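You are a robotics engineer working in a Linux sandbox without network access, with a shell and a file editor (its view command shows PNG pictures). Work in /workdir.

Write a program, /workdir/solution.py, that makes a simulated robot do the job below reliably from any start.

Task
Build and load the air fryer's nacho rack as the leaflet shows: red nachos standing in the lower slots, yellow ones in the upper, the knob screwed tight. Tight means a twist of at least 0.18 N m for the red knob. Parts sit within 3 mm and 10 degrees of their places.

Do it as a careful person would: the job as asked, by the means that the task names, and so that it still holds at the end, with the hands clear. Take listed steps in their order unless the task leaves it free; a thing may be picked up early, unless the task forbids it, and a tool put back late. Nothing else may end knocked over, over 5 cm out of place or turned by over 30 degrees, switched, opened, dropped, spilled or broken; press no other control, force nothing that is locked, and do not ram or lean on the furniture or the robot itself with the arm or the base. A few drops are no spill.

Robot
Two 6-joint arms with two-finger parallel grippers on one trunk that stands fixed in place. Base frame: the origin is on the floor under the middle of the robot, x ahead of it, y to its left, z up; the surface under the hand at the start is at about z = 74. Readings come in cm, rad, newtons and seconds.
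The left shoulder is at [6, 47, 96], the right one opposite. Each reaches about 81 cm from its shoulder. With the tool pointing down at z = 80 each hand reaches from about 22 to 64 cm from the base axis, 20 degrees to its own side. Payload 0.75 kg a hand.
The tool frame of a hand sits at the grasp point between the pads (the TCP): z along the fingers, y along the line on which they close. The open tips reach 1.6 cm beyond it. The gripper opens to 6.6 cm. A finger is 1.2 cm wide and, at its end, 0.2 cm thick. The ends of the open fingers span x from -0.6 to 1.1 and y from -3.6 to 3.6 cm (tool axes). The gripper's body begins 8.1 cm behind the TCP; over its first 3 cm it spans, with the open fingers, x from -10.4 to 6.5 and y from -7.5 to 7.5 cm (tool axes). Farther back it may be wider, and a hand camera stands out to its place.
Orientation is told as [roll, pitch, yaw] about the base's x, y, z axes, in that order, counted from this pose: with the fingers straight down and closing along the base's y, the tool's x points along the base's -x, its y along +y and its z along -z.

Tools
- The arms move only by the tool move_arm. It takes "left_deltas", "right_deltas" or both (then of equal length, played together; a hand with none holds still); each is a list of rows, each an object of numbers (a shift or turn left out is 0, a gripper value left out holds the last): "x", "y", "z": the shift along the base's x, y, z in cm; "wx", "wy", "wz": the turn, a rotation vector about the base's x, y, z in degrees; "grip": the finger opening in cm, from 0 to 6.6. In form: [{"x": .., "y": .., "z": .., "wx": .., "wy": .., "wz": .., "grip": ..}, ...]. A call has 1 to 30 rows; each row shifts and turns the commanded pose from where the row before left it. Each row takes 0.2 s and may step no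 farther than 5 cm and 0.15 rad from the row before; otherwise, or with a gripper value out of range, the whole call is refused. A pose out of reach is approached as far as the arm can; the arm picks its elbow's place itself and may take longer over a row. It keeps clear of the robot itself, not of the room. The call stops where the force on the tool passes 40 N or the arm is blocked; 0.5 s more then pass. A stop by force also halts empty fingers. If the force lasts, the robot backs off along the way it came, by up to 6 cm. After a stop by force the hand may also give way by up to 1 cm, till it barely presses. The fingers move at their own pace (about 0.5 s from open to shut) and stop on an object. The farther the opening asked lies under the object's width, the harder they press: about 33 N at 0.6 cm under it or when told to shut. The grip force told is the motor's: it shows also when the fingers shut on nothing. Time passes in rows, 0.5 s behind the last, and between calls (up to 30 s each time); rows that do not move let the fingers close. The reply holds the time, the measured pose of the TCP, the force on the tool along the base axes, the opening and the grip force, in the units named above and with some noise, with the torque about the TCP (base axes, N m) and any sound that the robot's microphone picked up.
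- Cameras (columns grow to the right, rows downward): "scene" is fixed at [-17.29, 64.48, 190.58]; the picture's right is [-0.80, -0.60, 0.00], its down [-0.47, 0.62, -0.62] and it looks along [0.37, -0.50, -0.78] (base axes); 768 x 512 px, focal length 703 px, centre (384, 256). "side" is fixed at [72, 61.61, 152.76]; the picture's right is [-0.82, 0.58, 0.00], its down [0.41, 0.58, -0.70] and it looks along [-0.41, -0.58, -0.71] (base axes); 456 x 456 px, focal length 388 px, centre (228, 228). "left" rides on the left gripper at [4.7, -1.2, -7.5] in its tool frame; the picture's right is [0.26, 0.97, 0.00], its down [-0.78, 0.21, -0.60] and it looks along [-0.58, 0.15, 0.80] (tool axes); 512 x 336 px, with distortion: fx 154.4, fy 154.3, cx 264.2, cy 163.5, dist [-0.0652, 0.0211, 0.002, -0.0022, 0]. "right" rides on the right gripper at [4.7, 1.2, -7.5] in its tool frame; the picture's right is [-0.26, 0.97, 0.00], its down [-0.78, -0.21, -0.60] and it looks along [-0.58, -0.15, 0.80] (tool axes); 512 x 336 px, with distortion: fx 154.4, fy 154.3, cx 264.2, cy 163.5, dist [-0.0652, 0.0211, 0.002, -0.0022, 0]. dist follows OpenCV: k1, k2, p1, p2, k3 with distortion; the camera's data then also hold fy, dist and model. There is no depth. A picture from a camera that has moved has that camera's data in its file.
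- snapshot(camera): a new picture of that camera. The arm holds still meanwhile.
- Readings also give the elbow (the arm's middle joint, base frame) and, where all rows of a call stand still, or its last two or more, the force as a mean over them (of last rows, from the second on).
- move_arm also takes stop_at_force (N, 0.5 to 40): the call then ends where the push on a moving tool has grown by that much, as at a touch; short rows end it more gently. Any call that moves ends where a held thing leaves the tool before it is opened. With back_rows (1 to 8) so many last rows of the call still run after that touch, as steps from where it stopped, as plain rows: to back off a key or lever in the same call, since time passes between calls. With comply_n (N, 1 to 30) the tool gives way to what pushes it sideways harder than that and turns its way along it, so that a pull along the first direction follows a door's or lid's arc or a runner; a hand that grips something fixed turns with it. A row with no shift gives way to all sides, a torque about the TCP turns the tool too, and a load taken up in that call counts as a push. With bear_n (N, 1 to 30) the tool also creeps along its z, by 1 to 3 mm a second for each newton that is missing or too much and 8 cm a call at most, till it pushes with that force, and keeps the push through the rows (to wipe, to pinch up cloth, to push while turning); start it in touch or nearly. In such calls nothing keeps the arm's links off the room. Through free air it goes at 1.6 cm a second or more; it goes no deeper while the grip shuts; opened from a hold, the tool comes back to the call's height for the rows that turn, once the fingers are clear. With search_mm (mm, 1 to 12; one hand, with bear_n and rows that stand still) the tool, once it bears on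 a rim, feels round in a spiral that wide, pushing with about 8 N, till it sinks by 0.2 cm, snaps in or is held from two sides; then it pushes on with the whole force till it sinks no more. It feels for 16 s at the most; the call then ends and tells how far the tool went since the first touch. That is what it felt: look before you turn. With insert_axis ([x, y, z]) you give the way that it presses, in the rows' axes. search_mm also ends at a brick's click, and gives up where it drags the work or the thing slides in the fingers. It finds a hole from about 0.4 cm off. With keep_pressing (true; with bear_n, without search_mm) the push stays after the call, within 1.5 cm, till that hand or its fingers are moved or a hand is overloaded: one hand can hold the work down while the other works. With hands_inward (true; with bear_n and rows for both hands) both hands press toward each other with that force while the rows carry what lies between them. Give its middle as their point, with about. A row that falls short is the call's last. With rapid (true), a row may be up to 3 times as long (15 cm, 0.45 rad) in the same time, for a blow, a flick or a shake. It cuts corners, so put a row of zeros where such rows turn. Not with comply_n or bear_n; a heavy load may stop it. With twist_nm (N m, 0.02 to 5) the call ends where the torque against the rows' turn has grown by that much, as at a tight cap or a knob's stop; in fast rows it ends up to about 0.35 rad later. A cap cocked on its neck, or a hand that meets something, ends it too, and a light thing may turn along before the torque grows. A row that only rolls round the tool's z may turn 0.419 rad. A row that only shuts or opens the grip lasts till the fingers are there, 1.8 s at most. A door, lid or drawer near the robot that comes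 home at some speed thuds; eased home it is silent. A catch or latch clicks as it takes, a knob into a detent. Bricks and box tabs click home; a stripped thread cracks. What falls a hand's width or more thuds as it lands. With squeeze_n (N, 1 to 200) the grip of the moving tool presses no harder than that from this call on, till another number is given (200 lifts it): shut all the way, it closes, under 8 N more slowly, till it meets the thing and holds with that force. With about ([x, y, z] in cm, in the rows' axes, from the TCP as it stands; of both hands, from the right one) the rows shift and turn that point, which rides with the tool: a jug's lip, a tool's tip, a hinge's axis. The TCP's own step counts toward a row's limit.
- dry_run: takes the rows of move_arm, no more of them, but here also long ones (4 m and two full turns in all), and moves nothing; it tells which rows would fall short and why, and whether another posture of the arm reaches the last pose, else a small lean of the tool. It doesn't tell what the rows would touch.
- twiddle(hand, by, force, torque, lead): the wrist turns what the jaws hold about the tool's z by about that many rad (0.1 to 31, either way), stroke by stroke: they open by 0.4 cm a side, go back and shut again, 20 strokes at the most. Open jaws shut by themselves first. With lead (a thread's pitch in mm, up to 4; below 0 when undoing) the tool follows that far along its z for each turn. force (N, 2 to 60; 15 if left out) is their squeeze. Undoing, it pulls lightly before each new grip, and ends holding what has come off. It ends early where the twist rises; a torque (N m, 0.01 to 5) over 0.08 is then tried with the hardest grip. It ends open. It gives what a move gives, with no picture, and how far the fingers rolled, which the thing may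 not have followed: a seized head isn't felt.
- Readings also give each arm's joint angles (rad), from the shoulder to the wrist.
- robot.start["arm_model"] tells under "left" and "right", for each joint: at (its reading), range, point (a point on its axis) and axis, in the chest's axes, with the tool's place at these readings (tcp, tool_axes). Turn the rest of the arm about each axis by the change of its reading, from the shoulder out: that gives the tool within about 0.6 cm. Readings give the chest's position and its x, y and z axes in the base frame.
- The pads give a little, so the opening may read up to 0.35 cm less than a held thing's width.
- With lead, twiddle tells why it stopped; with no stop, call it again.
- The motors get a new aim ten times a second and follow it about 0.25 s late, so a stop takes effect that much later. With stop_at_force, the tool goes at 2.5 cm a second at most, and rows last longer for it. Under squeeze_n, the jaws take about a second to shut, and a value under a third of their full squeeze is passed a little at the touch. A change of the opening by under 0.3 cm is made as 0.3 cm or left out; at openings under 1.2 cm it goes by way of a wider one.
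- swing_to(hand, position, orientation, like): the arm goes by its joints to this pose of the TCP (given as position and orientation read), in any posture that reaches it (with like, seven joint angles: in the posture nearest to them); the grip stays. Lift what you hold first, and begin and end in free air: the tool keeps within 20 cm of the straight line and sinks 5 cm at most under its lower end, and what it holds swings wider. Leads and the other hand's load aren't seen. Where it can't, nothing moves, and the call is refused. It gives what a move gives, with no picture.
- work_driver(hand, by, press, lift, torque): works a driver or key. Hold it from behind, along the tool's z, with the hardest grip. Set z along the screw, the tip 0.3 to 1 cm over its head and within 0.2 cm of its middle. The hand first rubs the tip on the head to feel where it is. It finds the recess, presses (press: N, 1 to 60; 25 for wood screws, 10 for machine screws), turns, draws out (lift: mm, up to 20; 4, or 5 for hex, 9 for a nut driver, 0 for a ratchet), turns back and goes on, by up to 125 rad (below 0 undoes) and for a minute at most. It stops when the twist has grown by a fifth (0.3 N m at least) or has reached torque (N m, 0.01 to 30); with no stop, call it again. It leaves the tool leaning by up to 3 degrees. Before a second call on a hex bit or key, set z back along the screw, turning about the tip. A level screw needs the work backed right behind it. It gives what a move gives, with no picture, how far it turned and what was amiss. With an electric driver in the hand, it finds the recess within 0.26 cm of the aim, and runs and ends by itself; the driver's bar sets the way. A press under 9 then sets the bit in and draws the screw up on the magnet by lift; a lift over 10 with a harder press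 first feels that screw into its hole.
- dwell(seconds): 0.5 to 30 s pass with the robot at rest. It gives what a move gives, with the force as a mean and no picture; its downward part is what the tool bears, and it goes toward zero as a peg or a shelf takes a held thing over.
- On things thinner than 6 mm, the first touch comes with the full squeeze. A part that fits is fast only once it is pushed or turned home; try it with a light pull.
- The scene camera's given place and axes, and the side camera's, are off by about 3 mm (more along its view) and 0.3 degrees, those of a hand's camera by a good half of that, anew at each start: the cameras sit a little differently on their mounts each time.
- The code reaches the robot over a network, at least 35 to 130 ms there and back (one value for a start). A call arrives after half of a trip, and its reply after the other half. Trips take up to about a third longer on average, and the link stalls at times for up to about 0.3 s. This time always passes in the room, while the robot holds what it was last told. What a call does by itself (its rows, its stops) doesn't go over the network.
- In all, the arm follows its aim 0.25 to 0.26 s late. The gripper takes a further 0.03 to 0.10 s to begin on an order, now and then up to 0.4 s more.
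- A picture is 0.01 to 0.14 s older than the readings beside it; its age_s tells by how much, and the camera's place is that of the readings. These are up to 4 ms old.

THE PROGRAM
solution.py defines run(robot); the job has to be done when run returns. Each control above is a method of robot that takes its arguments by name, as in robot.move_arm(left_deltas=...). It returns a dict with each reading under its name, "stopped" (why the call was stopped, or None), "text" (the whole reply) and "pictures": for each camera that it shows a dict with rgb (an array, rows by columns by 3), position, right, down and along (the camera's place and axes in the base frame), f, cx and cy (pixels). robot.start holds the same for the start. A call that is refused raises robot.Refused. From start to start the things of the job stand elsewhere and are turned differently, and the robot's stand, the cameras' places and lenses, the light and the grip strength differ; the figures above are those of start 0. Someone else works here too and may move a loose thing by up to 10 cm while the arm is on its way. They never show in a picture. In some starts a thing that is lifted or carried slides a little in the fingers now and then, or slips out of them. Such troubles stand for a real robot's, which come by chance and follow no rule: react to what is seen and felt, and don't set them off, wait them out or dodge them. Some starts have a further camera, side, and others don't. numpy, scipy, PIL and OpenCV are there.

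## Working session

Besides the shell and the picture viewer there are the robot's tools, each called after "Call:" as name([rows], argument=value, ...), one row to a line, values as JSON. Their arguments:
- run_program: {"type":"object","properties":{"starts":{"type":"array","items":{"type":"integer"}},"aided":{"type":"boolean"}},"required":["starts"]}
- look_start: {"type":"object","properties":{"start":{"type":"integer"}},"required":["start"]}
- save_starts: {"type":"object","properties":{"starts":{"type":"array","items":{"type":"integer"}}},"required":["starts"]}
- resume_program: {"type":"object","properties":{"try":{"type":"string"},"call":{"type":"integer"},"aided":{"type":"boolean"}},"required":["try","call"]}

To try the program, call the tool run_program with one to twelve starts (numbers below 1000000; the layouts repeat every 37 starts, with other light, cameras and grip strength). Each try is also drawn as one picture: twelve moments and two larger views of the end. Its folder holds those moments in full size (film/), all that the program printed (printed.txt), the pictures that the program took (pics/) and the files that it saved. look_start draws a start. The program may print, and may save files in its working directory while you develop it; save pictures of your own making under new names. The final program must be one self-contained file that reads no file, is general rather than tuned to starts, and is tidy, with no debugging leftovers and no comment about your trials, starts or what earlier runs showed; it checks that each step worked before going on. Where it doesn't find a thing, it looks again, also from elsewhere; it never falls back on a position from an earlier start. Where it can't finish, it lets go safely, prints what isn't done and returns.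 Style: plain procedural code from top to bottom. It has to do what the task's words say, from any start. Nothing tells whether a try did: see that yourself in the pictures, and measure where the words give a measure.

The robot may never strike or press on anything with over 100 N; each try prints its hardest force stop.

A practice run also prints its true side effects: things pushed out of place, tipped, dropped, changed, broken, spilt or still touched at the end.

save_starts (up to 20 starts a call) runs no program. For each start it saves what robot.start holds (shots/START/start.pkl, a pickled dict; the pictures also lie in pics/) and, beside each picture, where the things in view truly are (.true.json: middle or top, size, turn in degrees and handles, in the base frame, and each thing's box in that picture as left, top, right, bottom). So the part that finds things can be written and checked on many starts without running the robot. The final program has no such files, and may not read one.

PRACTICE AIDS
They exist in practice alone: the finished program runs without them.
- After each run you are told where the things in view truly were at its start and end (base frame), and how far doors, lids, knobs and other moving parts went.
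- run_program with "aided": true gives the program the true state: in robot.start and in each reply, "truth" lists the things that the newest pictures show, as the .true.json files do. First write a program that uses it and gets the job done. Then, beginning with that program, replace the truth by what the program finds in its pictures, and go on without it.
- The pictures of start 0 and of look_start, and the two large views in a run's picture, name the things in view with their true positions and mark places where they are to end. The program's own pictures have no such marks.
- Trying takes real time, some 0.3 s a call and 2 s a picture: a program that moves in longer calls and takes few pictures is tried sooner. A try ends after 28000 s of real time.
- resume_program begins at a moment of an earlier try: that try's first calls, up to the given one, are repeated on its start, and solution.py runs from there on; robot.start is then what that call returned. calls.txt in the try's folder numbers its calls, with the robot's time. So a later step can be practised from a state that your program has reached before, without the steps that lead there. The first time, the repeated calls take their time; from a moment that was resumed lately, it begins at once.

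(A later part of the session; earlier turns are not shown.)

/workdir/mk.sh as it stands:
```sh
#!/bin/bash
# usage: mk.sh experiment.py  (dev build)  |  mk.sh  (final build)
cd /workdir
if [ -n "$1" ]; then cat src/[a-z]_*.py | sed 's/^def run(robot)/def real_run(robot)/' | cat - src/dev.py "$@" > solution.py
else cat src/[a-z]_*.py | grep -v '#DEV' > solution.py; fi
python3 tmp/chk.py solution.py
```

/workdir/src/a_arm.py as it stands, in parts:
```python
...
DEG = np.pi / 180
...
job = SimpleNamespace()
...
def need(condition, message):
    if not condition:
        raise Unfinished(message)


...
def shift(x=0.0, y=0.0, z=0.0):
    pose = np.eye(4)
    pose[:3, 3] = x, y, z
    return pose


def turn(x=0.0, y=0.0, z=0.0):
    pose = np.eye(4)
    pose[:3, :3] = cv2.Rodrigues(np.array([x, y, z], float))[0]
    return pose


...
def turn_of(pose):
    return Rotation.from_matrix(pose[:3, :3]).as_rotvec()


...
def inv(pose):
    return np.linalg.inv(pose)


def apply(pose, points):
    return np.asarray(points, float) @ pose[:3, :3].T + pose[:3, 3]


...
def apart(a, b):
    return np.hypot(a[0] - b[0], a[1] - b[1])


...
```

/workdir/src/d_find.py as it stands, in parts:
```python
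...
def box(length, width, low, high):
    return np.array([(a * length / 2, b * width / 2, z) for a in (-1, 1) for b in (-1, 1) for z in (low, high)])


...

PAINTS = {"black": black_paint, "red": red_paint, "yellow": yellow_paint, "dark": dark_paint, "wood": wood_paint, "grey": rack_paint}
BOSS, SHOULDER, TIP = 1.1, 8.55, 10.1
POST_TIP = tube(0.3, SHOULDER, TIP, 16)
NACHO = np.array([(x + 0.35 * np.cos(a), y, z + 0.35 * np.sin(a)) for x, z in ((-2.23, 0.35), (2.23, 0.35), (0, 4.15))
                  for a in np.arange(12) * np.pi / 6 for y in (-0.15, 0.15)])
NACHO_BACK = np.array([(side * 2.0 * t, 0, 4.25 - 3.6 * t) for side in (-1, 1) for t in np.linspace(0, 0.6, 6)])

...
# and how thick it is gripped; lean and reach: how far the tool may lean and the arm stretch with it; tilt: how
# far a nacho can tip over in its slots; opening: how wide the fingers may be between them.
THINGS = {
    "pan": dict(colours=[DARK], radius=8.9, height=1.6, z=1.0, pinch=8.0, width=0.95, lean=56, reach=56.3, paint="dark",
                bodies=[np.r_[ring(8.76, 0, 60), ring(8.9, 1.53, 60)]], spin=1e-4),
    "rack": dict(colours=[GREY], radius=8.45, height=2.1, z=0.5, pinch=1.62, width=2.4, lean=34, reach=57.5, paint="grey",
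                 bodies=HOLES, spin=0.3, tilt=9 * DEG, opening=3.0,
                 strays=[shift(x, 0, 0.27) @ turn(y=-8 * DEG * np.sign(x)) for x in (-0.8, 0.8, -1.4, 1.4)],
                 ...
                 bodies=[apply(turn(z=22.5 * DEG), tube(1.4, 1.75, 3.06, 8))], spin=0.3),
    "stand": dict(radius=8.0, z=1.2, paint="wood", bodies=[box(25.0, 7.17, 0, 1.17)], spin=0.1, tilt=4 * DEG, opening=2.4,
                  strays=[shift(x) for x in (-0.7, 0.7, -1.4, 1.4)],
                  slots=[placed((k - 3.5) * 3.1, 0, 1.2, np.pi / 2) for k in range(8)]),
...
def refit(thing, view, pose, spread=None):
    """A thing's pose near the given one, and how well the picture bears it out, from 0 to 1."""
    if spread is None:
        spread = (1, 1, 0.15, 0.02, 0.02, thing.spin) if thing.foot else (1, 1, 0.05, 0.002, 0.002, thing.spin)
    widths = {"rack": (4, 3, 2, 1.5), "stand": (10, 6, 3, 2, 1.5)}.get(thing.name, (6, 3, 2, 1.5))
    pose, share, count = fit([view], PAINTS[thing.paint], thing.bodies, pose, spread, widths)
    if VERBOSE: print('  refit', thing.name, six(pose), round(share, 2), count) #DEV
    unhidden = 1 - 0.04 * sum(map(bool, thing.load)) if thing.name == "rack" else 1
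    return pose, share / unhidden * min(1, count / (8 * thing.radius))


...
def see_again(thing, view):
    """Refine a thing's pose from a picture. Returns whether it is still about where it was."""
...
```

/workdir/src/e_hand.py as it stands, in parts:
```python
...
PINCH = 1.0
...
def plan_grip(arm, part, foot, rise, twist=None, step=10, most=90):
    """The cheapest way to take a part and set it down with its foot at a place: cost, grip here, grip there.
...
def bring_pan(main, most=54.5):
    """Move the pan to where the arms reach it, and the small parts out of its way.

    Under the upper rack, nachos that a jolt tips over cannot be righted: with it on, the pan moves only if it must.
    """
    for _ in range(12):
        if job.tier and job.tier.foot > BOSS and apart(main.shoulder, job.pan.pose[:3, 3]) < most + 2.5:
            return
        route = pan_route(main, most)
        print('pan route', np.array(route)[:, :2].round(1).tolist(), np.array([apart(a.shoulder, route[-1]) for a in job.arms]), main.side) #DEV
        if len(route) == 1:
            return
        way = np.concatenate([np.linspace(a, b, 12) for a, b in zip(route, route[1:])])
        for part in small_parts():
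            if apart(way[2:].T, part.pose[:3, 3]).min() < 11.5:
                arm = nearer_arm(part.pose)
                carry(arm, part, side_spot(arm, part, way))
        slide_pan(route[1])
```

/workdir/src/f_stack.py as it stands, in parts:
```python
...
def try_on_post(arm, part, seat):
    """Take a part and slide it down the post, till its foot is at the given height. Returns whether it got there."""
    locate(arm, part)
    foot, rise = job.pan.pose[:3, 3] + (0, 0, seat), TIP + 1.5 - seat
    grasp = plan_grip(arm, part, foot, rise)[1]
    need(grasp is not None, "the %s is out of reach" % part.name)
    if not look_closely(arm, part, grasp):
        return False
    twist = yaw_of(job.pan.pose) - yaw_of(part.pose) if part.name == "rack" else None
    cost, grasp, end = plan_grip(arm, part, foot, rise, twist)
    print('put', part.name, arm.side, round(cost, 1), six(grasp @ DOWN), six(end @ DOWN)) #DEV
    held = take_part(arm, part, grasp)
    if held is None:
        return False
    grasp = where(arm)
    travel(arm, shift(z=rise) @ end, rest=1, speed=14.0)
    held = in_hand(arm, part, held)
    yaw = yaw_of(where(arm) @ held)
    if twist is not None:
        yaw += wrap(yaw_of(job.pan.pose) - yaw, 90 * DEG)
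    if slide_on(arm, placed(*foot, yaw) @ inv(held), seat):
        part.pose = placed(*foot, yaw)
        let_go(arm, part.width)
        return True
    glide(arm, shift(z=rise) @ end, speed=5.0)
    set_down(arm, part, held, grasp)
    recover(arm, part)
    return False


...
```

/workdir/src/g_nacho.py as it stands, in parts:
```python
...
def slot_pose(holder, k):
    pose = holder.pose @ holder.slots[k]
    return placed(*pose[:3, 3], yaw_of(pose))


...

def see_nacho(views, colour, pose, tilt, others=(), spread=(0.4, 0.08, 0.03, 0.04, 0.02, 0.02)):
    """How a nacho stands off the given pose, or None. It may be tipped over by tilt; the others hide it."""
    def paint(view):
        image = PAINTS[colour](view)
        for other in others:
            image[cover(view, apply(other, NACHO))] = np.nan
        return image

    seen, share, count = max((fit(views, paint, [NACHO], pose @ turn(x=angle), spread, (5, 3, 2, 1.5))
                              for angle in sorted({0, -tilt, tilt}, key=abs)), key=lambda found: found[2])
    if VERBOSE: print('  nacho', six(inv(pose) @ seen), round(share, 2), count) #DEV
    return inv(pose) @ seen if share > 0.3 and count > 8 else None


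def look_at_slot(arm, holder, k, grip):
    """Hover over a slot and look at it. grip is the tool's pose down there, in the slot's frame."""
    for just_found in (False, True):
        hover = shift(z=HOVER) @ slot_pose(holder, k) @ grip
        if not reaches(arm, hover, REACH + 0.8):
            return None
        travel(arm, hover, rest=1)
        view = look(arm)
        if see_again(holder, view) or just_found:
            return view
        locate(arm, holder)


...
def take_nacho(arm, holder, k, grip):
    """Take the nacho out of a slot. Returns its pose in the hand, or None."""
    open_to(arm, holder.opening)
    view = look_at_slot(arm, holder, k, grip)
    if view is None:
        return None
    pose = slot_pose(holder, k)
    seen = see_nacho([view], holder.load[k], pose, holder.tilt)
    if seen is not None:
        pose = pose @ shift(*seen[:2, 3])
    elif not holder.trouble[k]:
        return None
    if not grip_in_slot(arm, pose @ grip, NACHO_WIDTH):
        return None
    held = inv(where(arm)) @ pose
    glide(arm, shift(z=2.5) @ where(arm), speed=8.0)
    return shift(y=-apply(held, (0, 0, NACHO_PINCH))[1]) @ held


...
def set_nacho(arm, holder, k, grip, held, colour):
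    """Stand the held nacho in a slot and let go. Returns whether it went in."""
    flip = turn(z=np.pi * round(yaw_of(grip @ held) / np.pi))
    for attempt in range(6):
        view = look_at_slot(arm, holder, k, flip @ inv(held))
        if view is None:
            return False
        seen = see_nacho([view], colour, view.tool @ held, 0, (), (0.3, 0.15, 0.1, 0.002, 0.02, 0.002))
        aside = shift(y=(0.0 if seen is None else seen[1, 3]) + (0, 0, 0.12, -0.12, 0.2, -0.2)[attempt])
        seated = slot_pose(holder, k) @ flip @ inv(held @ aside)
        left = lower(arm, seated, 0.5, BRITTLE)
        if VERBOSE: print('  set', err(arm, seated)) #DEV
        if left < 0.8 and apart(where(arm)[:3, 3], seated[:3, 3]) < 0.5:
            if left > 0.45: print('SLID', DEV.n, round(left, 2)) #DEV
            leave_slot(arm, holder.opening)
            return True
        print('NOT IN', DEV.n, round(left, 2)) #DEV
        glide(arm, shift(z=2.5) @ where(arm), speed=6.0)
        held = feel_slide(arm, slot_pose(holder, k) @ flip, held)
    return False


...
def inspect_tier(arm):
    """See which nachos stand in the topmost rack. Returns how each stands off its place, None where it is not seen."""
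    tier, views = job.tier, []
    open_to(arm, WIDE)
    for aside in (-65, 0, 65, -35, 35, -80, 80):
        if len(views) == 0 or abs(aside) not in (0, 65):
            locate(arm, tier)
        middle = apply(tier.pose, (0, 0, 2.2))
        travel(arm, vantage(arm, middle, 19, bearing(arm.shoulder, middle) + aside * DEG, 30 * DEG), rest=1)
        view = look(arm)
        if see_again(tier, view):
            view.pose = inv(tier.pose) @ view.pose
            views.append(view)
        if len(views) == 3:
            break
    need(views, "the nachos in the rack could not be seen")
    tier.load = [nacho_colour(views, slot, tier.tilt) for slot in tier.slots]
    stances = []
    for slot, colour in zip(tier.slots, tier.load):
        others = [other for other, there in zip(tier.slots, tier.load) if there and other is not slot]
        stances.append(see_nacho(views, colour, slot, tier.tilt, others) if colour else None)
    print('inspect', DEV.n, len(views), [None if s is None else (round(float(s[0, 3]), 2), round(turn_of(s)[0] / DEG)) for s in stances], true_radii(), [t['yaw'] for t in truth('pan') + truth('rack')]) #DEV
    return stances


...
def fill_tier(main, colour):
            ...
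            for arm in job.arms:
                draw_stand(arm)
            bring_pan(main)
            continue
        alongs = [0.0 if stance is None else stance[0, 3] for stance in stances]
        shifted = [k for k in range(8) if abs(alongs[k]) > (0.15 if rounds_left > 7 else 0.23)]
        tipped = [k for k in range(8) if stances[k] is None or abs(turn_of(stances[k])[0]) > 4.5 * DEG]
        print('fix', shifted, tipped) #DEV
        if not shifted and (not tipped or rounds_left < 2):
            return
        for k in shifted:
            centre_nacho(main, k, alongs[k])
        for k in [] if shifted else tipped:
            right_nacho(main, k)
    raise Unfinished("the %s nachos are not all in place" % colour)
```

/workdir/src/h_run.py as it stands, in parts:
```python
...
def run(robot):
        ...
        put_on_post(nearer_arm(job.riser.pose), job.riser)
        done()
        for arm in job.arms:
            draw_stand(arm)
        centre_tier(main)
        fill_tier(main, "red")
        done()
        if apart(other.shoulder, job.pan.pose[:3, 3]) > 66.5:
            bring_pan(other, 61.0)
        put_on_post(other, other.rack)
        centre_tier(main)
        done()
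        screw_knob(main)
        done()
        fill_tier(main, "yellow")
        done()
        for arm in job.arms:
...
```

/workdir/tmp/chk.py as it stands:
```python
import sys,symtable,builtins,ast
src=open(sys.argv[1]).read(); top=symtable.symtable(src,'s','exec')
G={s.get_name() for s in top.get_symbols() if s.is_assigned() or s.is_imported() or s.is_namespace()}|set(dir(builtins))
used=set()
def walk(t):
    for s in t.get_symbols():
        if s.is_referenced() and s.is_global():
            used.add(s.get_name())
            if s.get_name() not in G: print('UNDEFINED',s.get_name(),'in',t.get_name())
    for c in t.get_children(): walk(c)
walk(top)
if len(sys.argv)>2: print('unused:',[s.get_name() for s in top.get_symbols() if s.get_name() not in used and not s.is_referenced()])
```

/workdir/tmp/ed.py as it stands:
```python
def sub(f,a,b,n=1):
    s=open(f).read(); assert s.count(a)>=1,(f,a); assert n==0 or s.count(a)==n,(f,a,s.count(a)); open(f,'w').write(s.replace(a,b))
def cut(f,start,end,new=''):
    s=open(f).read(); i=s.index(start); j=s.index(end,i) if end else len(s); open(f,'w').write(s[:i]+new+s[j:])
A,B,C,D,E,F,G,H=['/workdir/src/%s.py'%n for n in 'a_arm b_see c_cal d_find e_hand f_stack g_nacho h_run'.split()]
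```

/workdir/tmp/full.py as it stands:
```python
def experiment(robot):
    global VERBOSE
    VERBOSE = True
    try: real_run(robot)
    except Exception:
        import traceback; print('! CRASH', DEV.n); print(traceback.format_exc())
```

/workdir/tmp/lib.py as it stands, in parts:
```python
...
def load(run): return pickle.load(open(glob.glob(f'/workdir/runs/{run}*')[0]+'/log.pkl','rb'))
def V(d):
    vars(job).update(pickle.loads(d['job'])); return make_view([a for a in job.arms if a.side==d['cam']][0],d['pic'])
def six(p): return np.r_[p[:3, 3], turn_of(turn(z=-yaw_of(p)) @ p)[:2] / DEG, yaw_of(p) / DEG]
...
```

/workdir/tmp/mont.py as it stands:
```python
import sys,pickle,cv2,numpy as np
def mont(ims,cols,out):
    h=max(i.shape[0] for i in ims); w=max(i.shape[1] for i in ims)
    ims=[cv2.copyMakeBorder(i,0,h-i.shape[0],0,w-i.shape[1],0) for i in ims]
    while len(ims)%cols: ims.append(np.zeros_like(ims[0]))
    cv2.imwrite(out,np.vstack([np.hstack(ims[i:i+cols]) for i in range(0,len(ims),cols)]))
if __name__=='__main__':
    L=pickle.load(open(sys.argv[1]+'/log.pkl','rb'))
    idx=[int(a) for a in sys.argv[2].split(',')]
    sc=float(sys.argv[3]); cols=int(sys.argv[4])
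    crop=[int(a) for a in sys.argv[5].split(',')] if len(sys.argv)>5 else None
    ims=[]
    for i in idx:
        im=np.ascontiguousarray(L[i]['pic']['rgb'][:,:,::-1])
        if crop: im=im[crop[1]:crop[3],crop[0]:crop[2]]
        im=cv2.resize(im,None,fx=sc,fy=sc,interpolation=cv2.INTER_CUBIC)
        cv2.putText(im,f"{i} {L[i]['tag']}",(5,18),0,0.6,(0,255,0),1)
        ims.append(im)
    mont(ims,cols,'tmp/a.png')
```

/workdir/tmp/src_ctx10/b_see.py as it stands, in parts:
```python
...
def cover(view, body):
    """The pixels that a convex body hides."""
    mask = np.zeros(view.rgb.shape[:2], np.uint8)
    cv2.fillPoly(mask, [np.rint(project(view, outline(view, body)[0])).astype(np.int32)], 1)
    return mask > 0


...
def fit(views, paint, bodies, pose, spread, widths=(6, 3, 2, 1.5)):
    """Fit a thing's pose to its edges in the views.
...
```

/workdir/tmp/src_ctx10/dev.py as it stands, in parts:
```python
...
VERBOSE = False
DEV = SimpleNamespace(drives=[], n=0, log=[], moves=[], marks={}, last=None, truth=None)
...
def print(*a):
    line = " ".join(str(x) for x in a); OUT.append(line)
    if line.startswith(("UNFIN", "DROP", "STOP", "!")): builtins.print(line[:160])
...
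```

View /workdir/tmp/a.png

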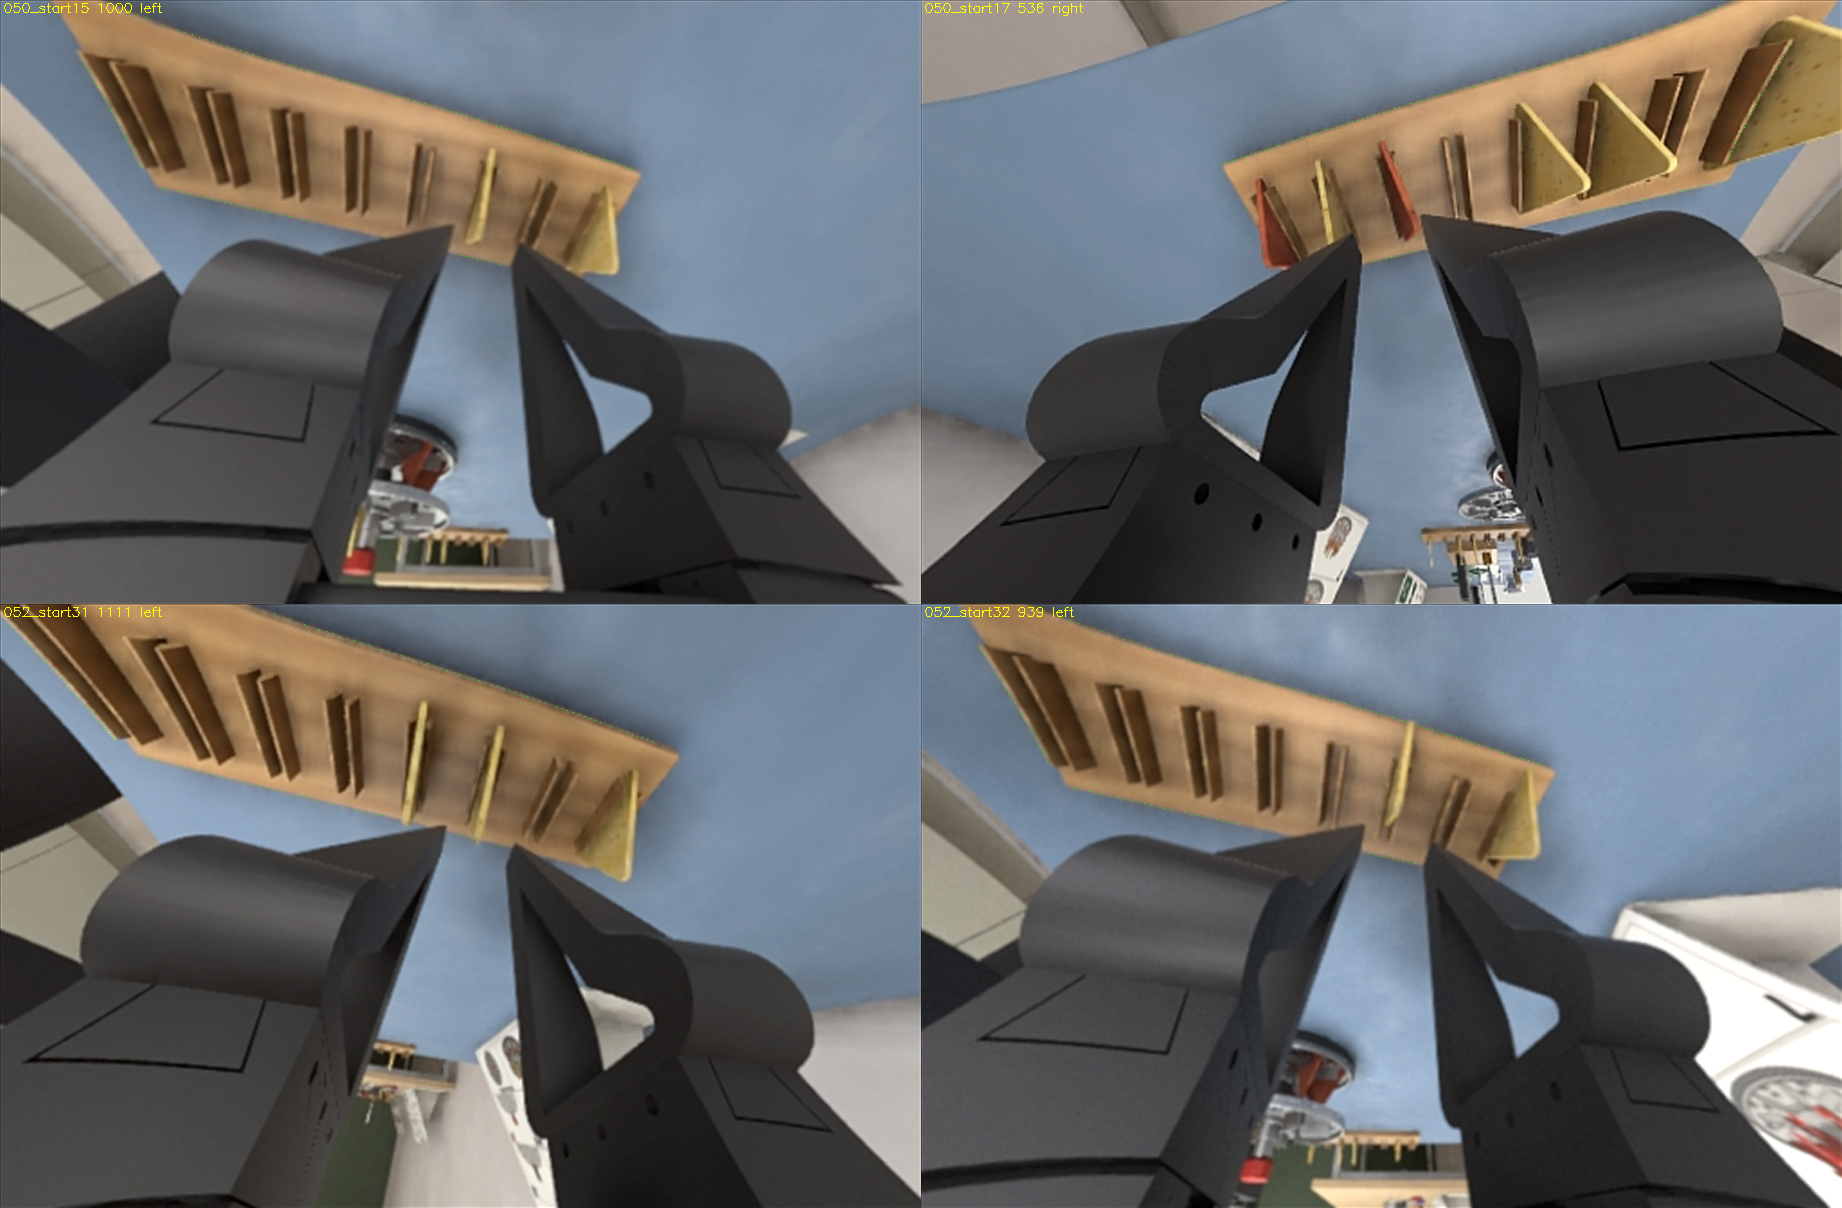

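```bash
cd /workdir && python3 - <<'E'
exec(open('tmp/ed.py').read())
sub(D,'''PAINTS = {"black": black_paint, "red": red_paint, "yellow": yellow_paint, "dark": dark_paint, "wood": wood_paint, "grey": rack_paint}
''','''def hiding(paint, bodies):
    """A paint like the given one that leaves out what the bodies hide."""
    def painted(view):
        image = paint(view).copy()
        for body in bodies:
            image[cover(view, body)] = np.nan
        return image

    return painted


PAINTS = {"black": black_paint, "red": red_paint, "yellow": yellow_paint, "dark": dark_paint, "wood": wood_paint,
          "grey": rack_paint}
''')
sub(D,'''NACHO_BACK =''','''WALLS = box(3.6, 0.8, 0, 1.2)
NACHO_BACK =''')
sub(D,'''strays=[shift(x) for x in (-0.7, 0.7, -1.4, 1.4)],''','''strays=[shift(x, y) for x in (-0.9, 0, 0.9) for y in (-0.45, 0, 0.45) if x or y],''')
sub(D,'spin=0.1, tilt=4 * DEG','spin=0.1, tilt=6 * DEG')
sub(D,'''    pose, share, count = fit([view], PAINTS[thing.paint], thing.bodies, pose, spread, widths)
''','''    in_front = [apply(pose @ thing.slots[k], body) for k in (0, 7) if thing.name == "stand"
                for body in [WALLS] + [NACHO] * bool(thing.load[k])]
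    pose, share, count = fit([view], hiding(PAINTS[thing.paint], in_front), thing.bodies, pose, spread, widths)
''')
sub(D,'''far a nacho can tip over in its slots; opening: how wide the fingers may be between them.''','''far a nacho can tip over in its slots; strays: how else it may be off; opening: how wide the fingers may be there.''')
cut(G,'def see_nacho(','def look_at_slot','''def see_nacho(views, colour, pose, holder=None, others=(), spread=(0.4, 0.08, 0.03, 0.04, 0.02, 0.02)):
    """How a nacho stands off the given pose, or None. In a holder it may be tipped or astray; the others hide it."""
    paint = hiding(PAINTS[colour], [apply(other, NACHO) for other in others])
    starts = [(1.0, pose)]
    if holder:
        starts = [(weight, pose @ stray @ turn(x=side * holder.tilt)) for side in (0, -1, 1)
                  for weight, strays in ((1.0, [shift()]), (0.85, holder.strays)) for stray in strays]
    _, seen, share, count = max(((weight, *fit(views, paint, [NACHO], start, spread, (5, 3, 2, 1.5)))
                                 for weight, start in starts), key=lambda found: found[0] * found[3])
    if VERBOSE: print('  nacho', six(inv(pose) @ seen), round(share, 2), count) #DEV
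    return inv(pose) @ seen if share > 0.22 and count > 8 else None


''')
sub(G,'seen = see_nacho([view], holder.load[k], pose, holder.tilt)','seen = see_nacho([view], holder.load[k], pose, holder, (), (0.4, 0.15, 0.03, 0.04, 0.02, 0.02))')
sub(G,'view.tool @ held, 0, (), (0.3','view.tool @ held, None, (), (0.3')
sub(G,'see_nacho(views, colour, slot, tier.tilt, others)','see_nacho(views, colour, slot, tier, others)')
sub(G,'''        if not shifted and (not tipped or rounds_left < 2):
''','''        if not shifted and all(stances[k] is not None and rounds_left < 2 for k in tipped):
''')
E
cat > tmp/t33.py <<'E'
exec(open('/workdir/tmp/lib.py').read())
from multiprocessing import Pool
import time
def one(d):
    L=pickle.load(open(d+'/log.pkl','rb')); out=[]
    for e in L:
        if not e['tag'].startswith('look_at_slot<take_nacho'): continue
        v=V(e); arm=[a for a in job.arms if a.side==e['cam']][0]; st=arm.stand; vars(st).update(THINGS['stand'])
        tip=apply(v.tool,(0,0,PINCH)); k=min(range(8),key=lambda k:apart(slot_pose(st,k)[:3,3],tip))
        if apart(slot_pose(st,k)[:3,3],tip)>1.5 or not st.load[k]: continue
        p0=st.pose; merit=refit(st,v,st.pose)[1]; see_again(st,v)
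        pose=slot_pose(st,k); t=time.time(); s=see_nacho([v],st.load[k],pose,st,(),(0.4, 0.15, 0.03, 0.04, 0.02, 0.02))
        out.append((k,merit,(inv(p0)@st.pose)[0,3],*((np.nan,)*3 if s is None else (s[0,3],s[1,3],turn_of(s)[0]/DEG)),time.time()-t))
    return out
if __name__=='__main__':
    with Pool(2) as p: R=np.array(sum(p.map(one,sorted(glob.glob('/workdir/runs/05[02]_*'))),[]))
    for k in range(8):
        r=R[R[:,0]==k]; print(k,len(r),'min merit',r[:,1].min().round(2),'none',np.isnan(r[:,3]).sum(),'mean',np.nanmean(r[:,1:],0),'std',np.nanstd(r[:,2:6],0),'max lat',np.nanmax(abs(r[:,4])).round(2))
E
time OMP_NUM_THREADS=1 python3 tmp/t33.py
```

```text
0 45 min merit 0.79 none 0 mean [ 0.91 -0.06  0.02 -0.01  0.11  0.34] std [0.11 0.1  0.04 4.13] max lat 0.1
1 45 min merit 0.7 none 0 mean [ 0.92 -0.04  0.   -0.01 -0.8   0.34] std [0.1  0.07 0.04 3.34] max lat 0.12
2 47 min merit 0.8 none 0 mean [ 0.93 -0.06  0.   -0.01 -0.49  0.34] std [0.15 0.04 0.05 3.83] max lat 0.15
3 45 min merit 0.8 none 0 mean [ 0.92 -0.08 -0.01 -0.01 -0.34  0.34] std [0.13 0.06 0.05 4.23] max lat 0.14
4 48 min merit 0.66 none 0 mean [ 0.92 -0.1   0.01 -0.02 -0.41  0.34] std [0.16 0.12 0.04 4.57] max lat 0.14
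5 62 min merit 0.7 none 0 mean [ 0.92 -0.09  0.03 -0.03 -0.03  0.34] std [0.16 0.22 0.05 4.43] max lat 0.17
6 45 min merit 0.72 none 0 mean [ 0.9  -0.1  -0.02 -0.02 -0.53  0.34] std [0.17 0.06 0.05 4.25] max lat 0.15
7 47 min merit 0.55 none 0 mean [ 0.89 -0.04  0.   -0.02 -1.3   0.34] std [0.16 0.18 0.05 5.5 ] max lat 0.16
real	1m15.003s
user	2m24.880s
sys	0m0.862s
```

```bash
cd /workdir && for d in runs/049_* runs/05[02]_*; do awk -v d=${d##*/} '/^pan route/{l=$0; n++} /^slide /{s++} /^MARK 4/{print d, "slides",s, substr(l,10)} /^put rack/{c++; if(c==2) print "      ", $0}' $d/out.txt; done | cut -c1-170 | paste - - | awk '{$1=$1};1' | cut -c1-220; grep -n "pan route\|^slide\|MARK\|DROP" runs/052_start16/out.txt | cut -c1-150
```

```text
050_start15 slides 1 [[36.3, -2.4]] [57.95 53.96] right put rack left 6.4 [ 51.12 12.76 76.62 0. -6. -41.4 ] [ 36.37 -2.57 83.27 -0. -6. -50.99]
050_start16 slides 1 [[45.5, 8.2]] [55.39 67.88] left put rack right 24.9 [ 52.99 -12.77 76.56 0. -24. 45.63] [ 44.69 4.19 83.34 0. -24. 36.28]
050_start17 slides 1 [[36.8, -7.6]] [62.68 50.04] right put rack left 20.3 [ 42.55 11.01 76.59 0. -20. -50.59] [ 36.74 -7.61 83.33 0. -20. -62.67]
050_start18 slides 1 [[32.9, -3.5]] [57.25 51.15] right put rack left 4.4 [ 34.79 16.14 76.63 0. -4. -56.87] [ 32.97 -3.7 83.37 -0. -4. -60.02]
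050_start19 slides 1 [[35.0, 5.6]] [50.56 60.03] left put rack right 12.4 [ 42.29 -12.43 76.61 -0. -12. 45.81] [ 34.81 5.64 83.39 0. -12. 51.69]
050_start20 slides 2 [[41.1, -5.0]] [62.74 54.73] right put rack left 20.3 [ 44.47 19.43 76.52 -0. -20. -37.37] [ 40.78 -5.21 83.28 0. -20. -50.05]
050_start21 slides 1 [[37.3, 1.6]] [55.12 57.89] left put rack right 7.5 [ 49.82 -25.57 76.68 -0. -6. 16.78] [37.21 1.63 83.24 0. -6. 92.07]
050_start23 slides 1 [[33.4, 0.3]] [54.13 54.64] right put rack left 0.7 [ 41.84 28.81 76.68 0. 0. -47.27] [ 33.38 0.15 83.09 0. 0. -59.25]
050_start24 slides 3 [[41.0, 5.1]] [54.61 62.71] left put rack right 21.2 [ 44.83 -23.49 76.52 0. -20. 48.56] [ 40.43 5.22 83.59 -0. -20. 40.12]
050_start25 slides 1 [[32.2, 6.3]] [48.41 59.42] left put rack right 11.0 [ 37.52 -12.31 76.64 0. -10. 51.59] [ 31.89 6.47 83.31 0. -10. 40.69]
050_start26 slides 5 [[40.5, -4.2]] [61.7 54.96] right put rack left 17.1 [ 45.19 21.96 76.6 -0. -16. -51.56] [ 40.15 -4.12 83.48 -0. -16. -42.55]
052_start16 slides 1 [[44.9, 8.4]] [54.82 67.7 ] left put rack right 25.0 [ 52.36 -11.92 76.55 -0. -24. 46.42] [ 43.06 5.38 83.36 0. -24. 35.63]
052_start18 slides 1 [[33.3, -3.7]] [57.55 51.21] right put rack left 6.4 [ 34.84 16.19 76.64 0. -6. -47.15] [ 33.49 -3.91 83.33 0. -6. -50.83]
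052_start27 slides 1 [[38.8, -3.0]] [59.8 54.87] right put rack left 12.6 [ 48.77 15.56 76.63 0. -12. -38.64] [ 38.73 -2.97 83.36 0. -12. -42.36]
052_start28 slides 1 [[32.6, 4.3]] [50.29 57.8 ] left put rack right 7.1 [ 37.66 -13.91 76.64 0. -6. 55.92] [32.48 4.37 83.39 -0. -6. 40.35]
052_start29 slides 1 [[34.2, -3.4]] [57.75 51.92] right put rack left 6.0 [ 36.05 17.34 76.65 -0. -6. -44.81] [ 34.12 -3.68 83.38 0. -6. -60.44]
052_start30 slides 2 [[31.8, 6.2]] [48.29 59.09] left put rack right 10.6 [ 37.09 -12.08 76.57 -0. -10. 51.87] [ 31.76 6.2 83.36 -0. -10. 51.35]
052_start31 slides 2 [[42.4, -7.1]] [65.21 53.99] right put rack left 29.6 [ 44.71 12.23 76.55 0. -26. -138.91] [ 42.27 -6.99 83.27 -0. -26. -50.38]
052_start32 slides 1 [[33.0, -4.2]] [57.85 50.64] right put rack left 6.9 [ 44.16 12.66 76.67 -0. -6. -46.9 ] [ 33.13 -4.4 83.49 -0. -6. -40.38]
052_start33 slides 1 [[36.4, -2.1]] [57.76 54.21] right put rack left 6.4 [ 31.93 19.04 76.64 0. -6. -49.16] [ 36.37 -2.47 83.43 0. -6. -48.44]
052_start34 slides 5 [[35.5, -1.1]] [56.36 54.58] right put rack left 2.6 [ 41.86 27.43 76.67 0. -2. -33.2 ] [ 35.46 -1.32 83.2 0. -2. -45.95]
052_start35 slides 1 [[31.6, -7.1]] [59.79 47.42] right put rack left 12.1 [ 36.91 11.53 76.59 -0. -12. -48.86] [ 31.69 -7.17 83.35 -0. -12. -60.97]
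052_start4 slides 5 [[36.3, -1.6]] [57.25 54.58] right put rack left 4.9 [ 35.51 31.99 76.65 0. -4. -33.47] [ 36.19 -1.78 83.31 0. -4. -37.81]
143:MARK survey 49 t 85.3
144:pan route [[61.2, 8.5], [44.2, 8.2]] [54.48 67.15] left
205:slide left [ 61.47   7.84  82.79  -0.   -42.   -10.  ] [ 43.57   8.33  82.74  -0.   -42.   -10.  ]
208:pan route [[44.9, 8.5]] [54.77 67.78] left
210:MARK 1 134 t 219.5
257:pan route [[45.1, 8.5]] [54.88 67.91] left
259:MARK 2 194 t 286.3
303:MARK 3 229 t 325.3
359:pan route [[45.1, 8.6]] [54.87 67.94] left
673:pan route [[45.0, 8.4]] [54.85 67.76] left
773:pan route [[45.0, 8.4]] [54.86 67.76] left
819:pan route [[44.9, 8.4]] [54.82 67.7 ] left
843:MARK 4 797 t 1070.7
844:pan route [[44.9, 8.4], [44.2, 4.6]] [57.1  64.22] right
852:slide left [44.82  8.42 83.28  0.   -6.   -6.77] [44.13  4.63 83.29  0.   -6.   -6.77]
855:pan route [[44.9, 5.3], [44.2, 4.6]] [57.1  64.22] right
863:slide left [ 44.89   5.42  83.24  -0.    -6.   -96.02] [ 44.24   4.72  83.29  -0.    -6.   -96.02]
866:pan route [[44.7, 5.3], [44.2, 4.6]] [57.1  64.22] right
873:slide left [ 44.72   5.37  83.26  -0.    -6.   -95.91] [ 44.24   4.72  83.29  -0.    -6.   -95.91]
876:pan route [[44.7, 5.3], [44.2, 4.6]] [57.1  64.22] right
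883:slide left [ 44.75   5.39  83.24  -0.    -6.   -95.57] [ 44.24   4.72  83.29  -0.    -6.   -95.57]
886:pan route [[44.7, 5.3], [44.2, 4.6]] [57.1  64.22] right
894:slide left [ 44.73   5.38  83.27  -0.    -6.   -95.4 ] [ 44.24   4.72  83.29  -0.    -6.   -95.4 ]
897:pan route [[44.5, 4.9], [44.2, 4.6]] [57.1  64.22] right
905:slide left [44.39  4.89 83.27 -0.   -6.   -4.92] [44.13  4.63 83.29 -0.   -6.   -4.92]
908:pan route [[44.6, 4.8]] [57.18 64.57] right
945:pan route [[44.6, 4.8], [44.2, 8.2]] [54.48 67.15] left
951:slide left [ 44.57   4.85  83.4    0.    -4.   -44.37] [ 44.18   8.27  83.39   0.    -4.   -44.37]
1038:MARK 5 1056 t 1380.7
1122:MARK 6 1244 t 1717.2
1822:MARK 7 1881 t 2626.8
1850:MARK 8 1918 t 2694.3
```

```bash
cd /workdir && python3 - <<'E'
exec(open('tmp/ed.py').read())
sub(H,'> 66.5:','> 68.4:')
sub(H,'bring_pan(other, 61.0)','bring_pan(other, 65.0)')
sub(D,'width=2.4, lean=34','width=2.4, lean=36')
sub(E,'< most + 2.5:','< most + 2:')
sub(E,'''        if len(route) == 1:
            return
''','''        if apart(route[0], route[-1]) < 1.2:
            return
''')
sub(F,'''    cost, grasp, end = plan_grip(arm, part, foot, rise, twist)
''','''    cost, grasp, end = plan_grip(arm, part, foot, rise, twist)
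    need(cost < np.inf, "the %s is out of reach" % part.name)
''')
E
./mk.sh tmp/full.py
```

```text
(no output)
```

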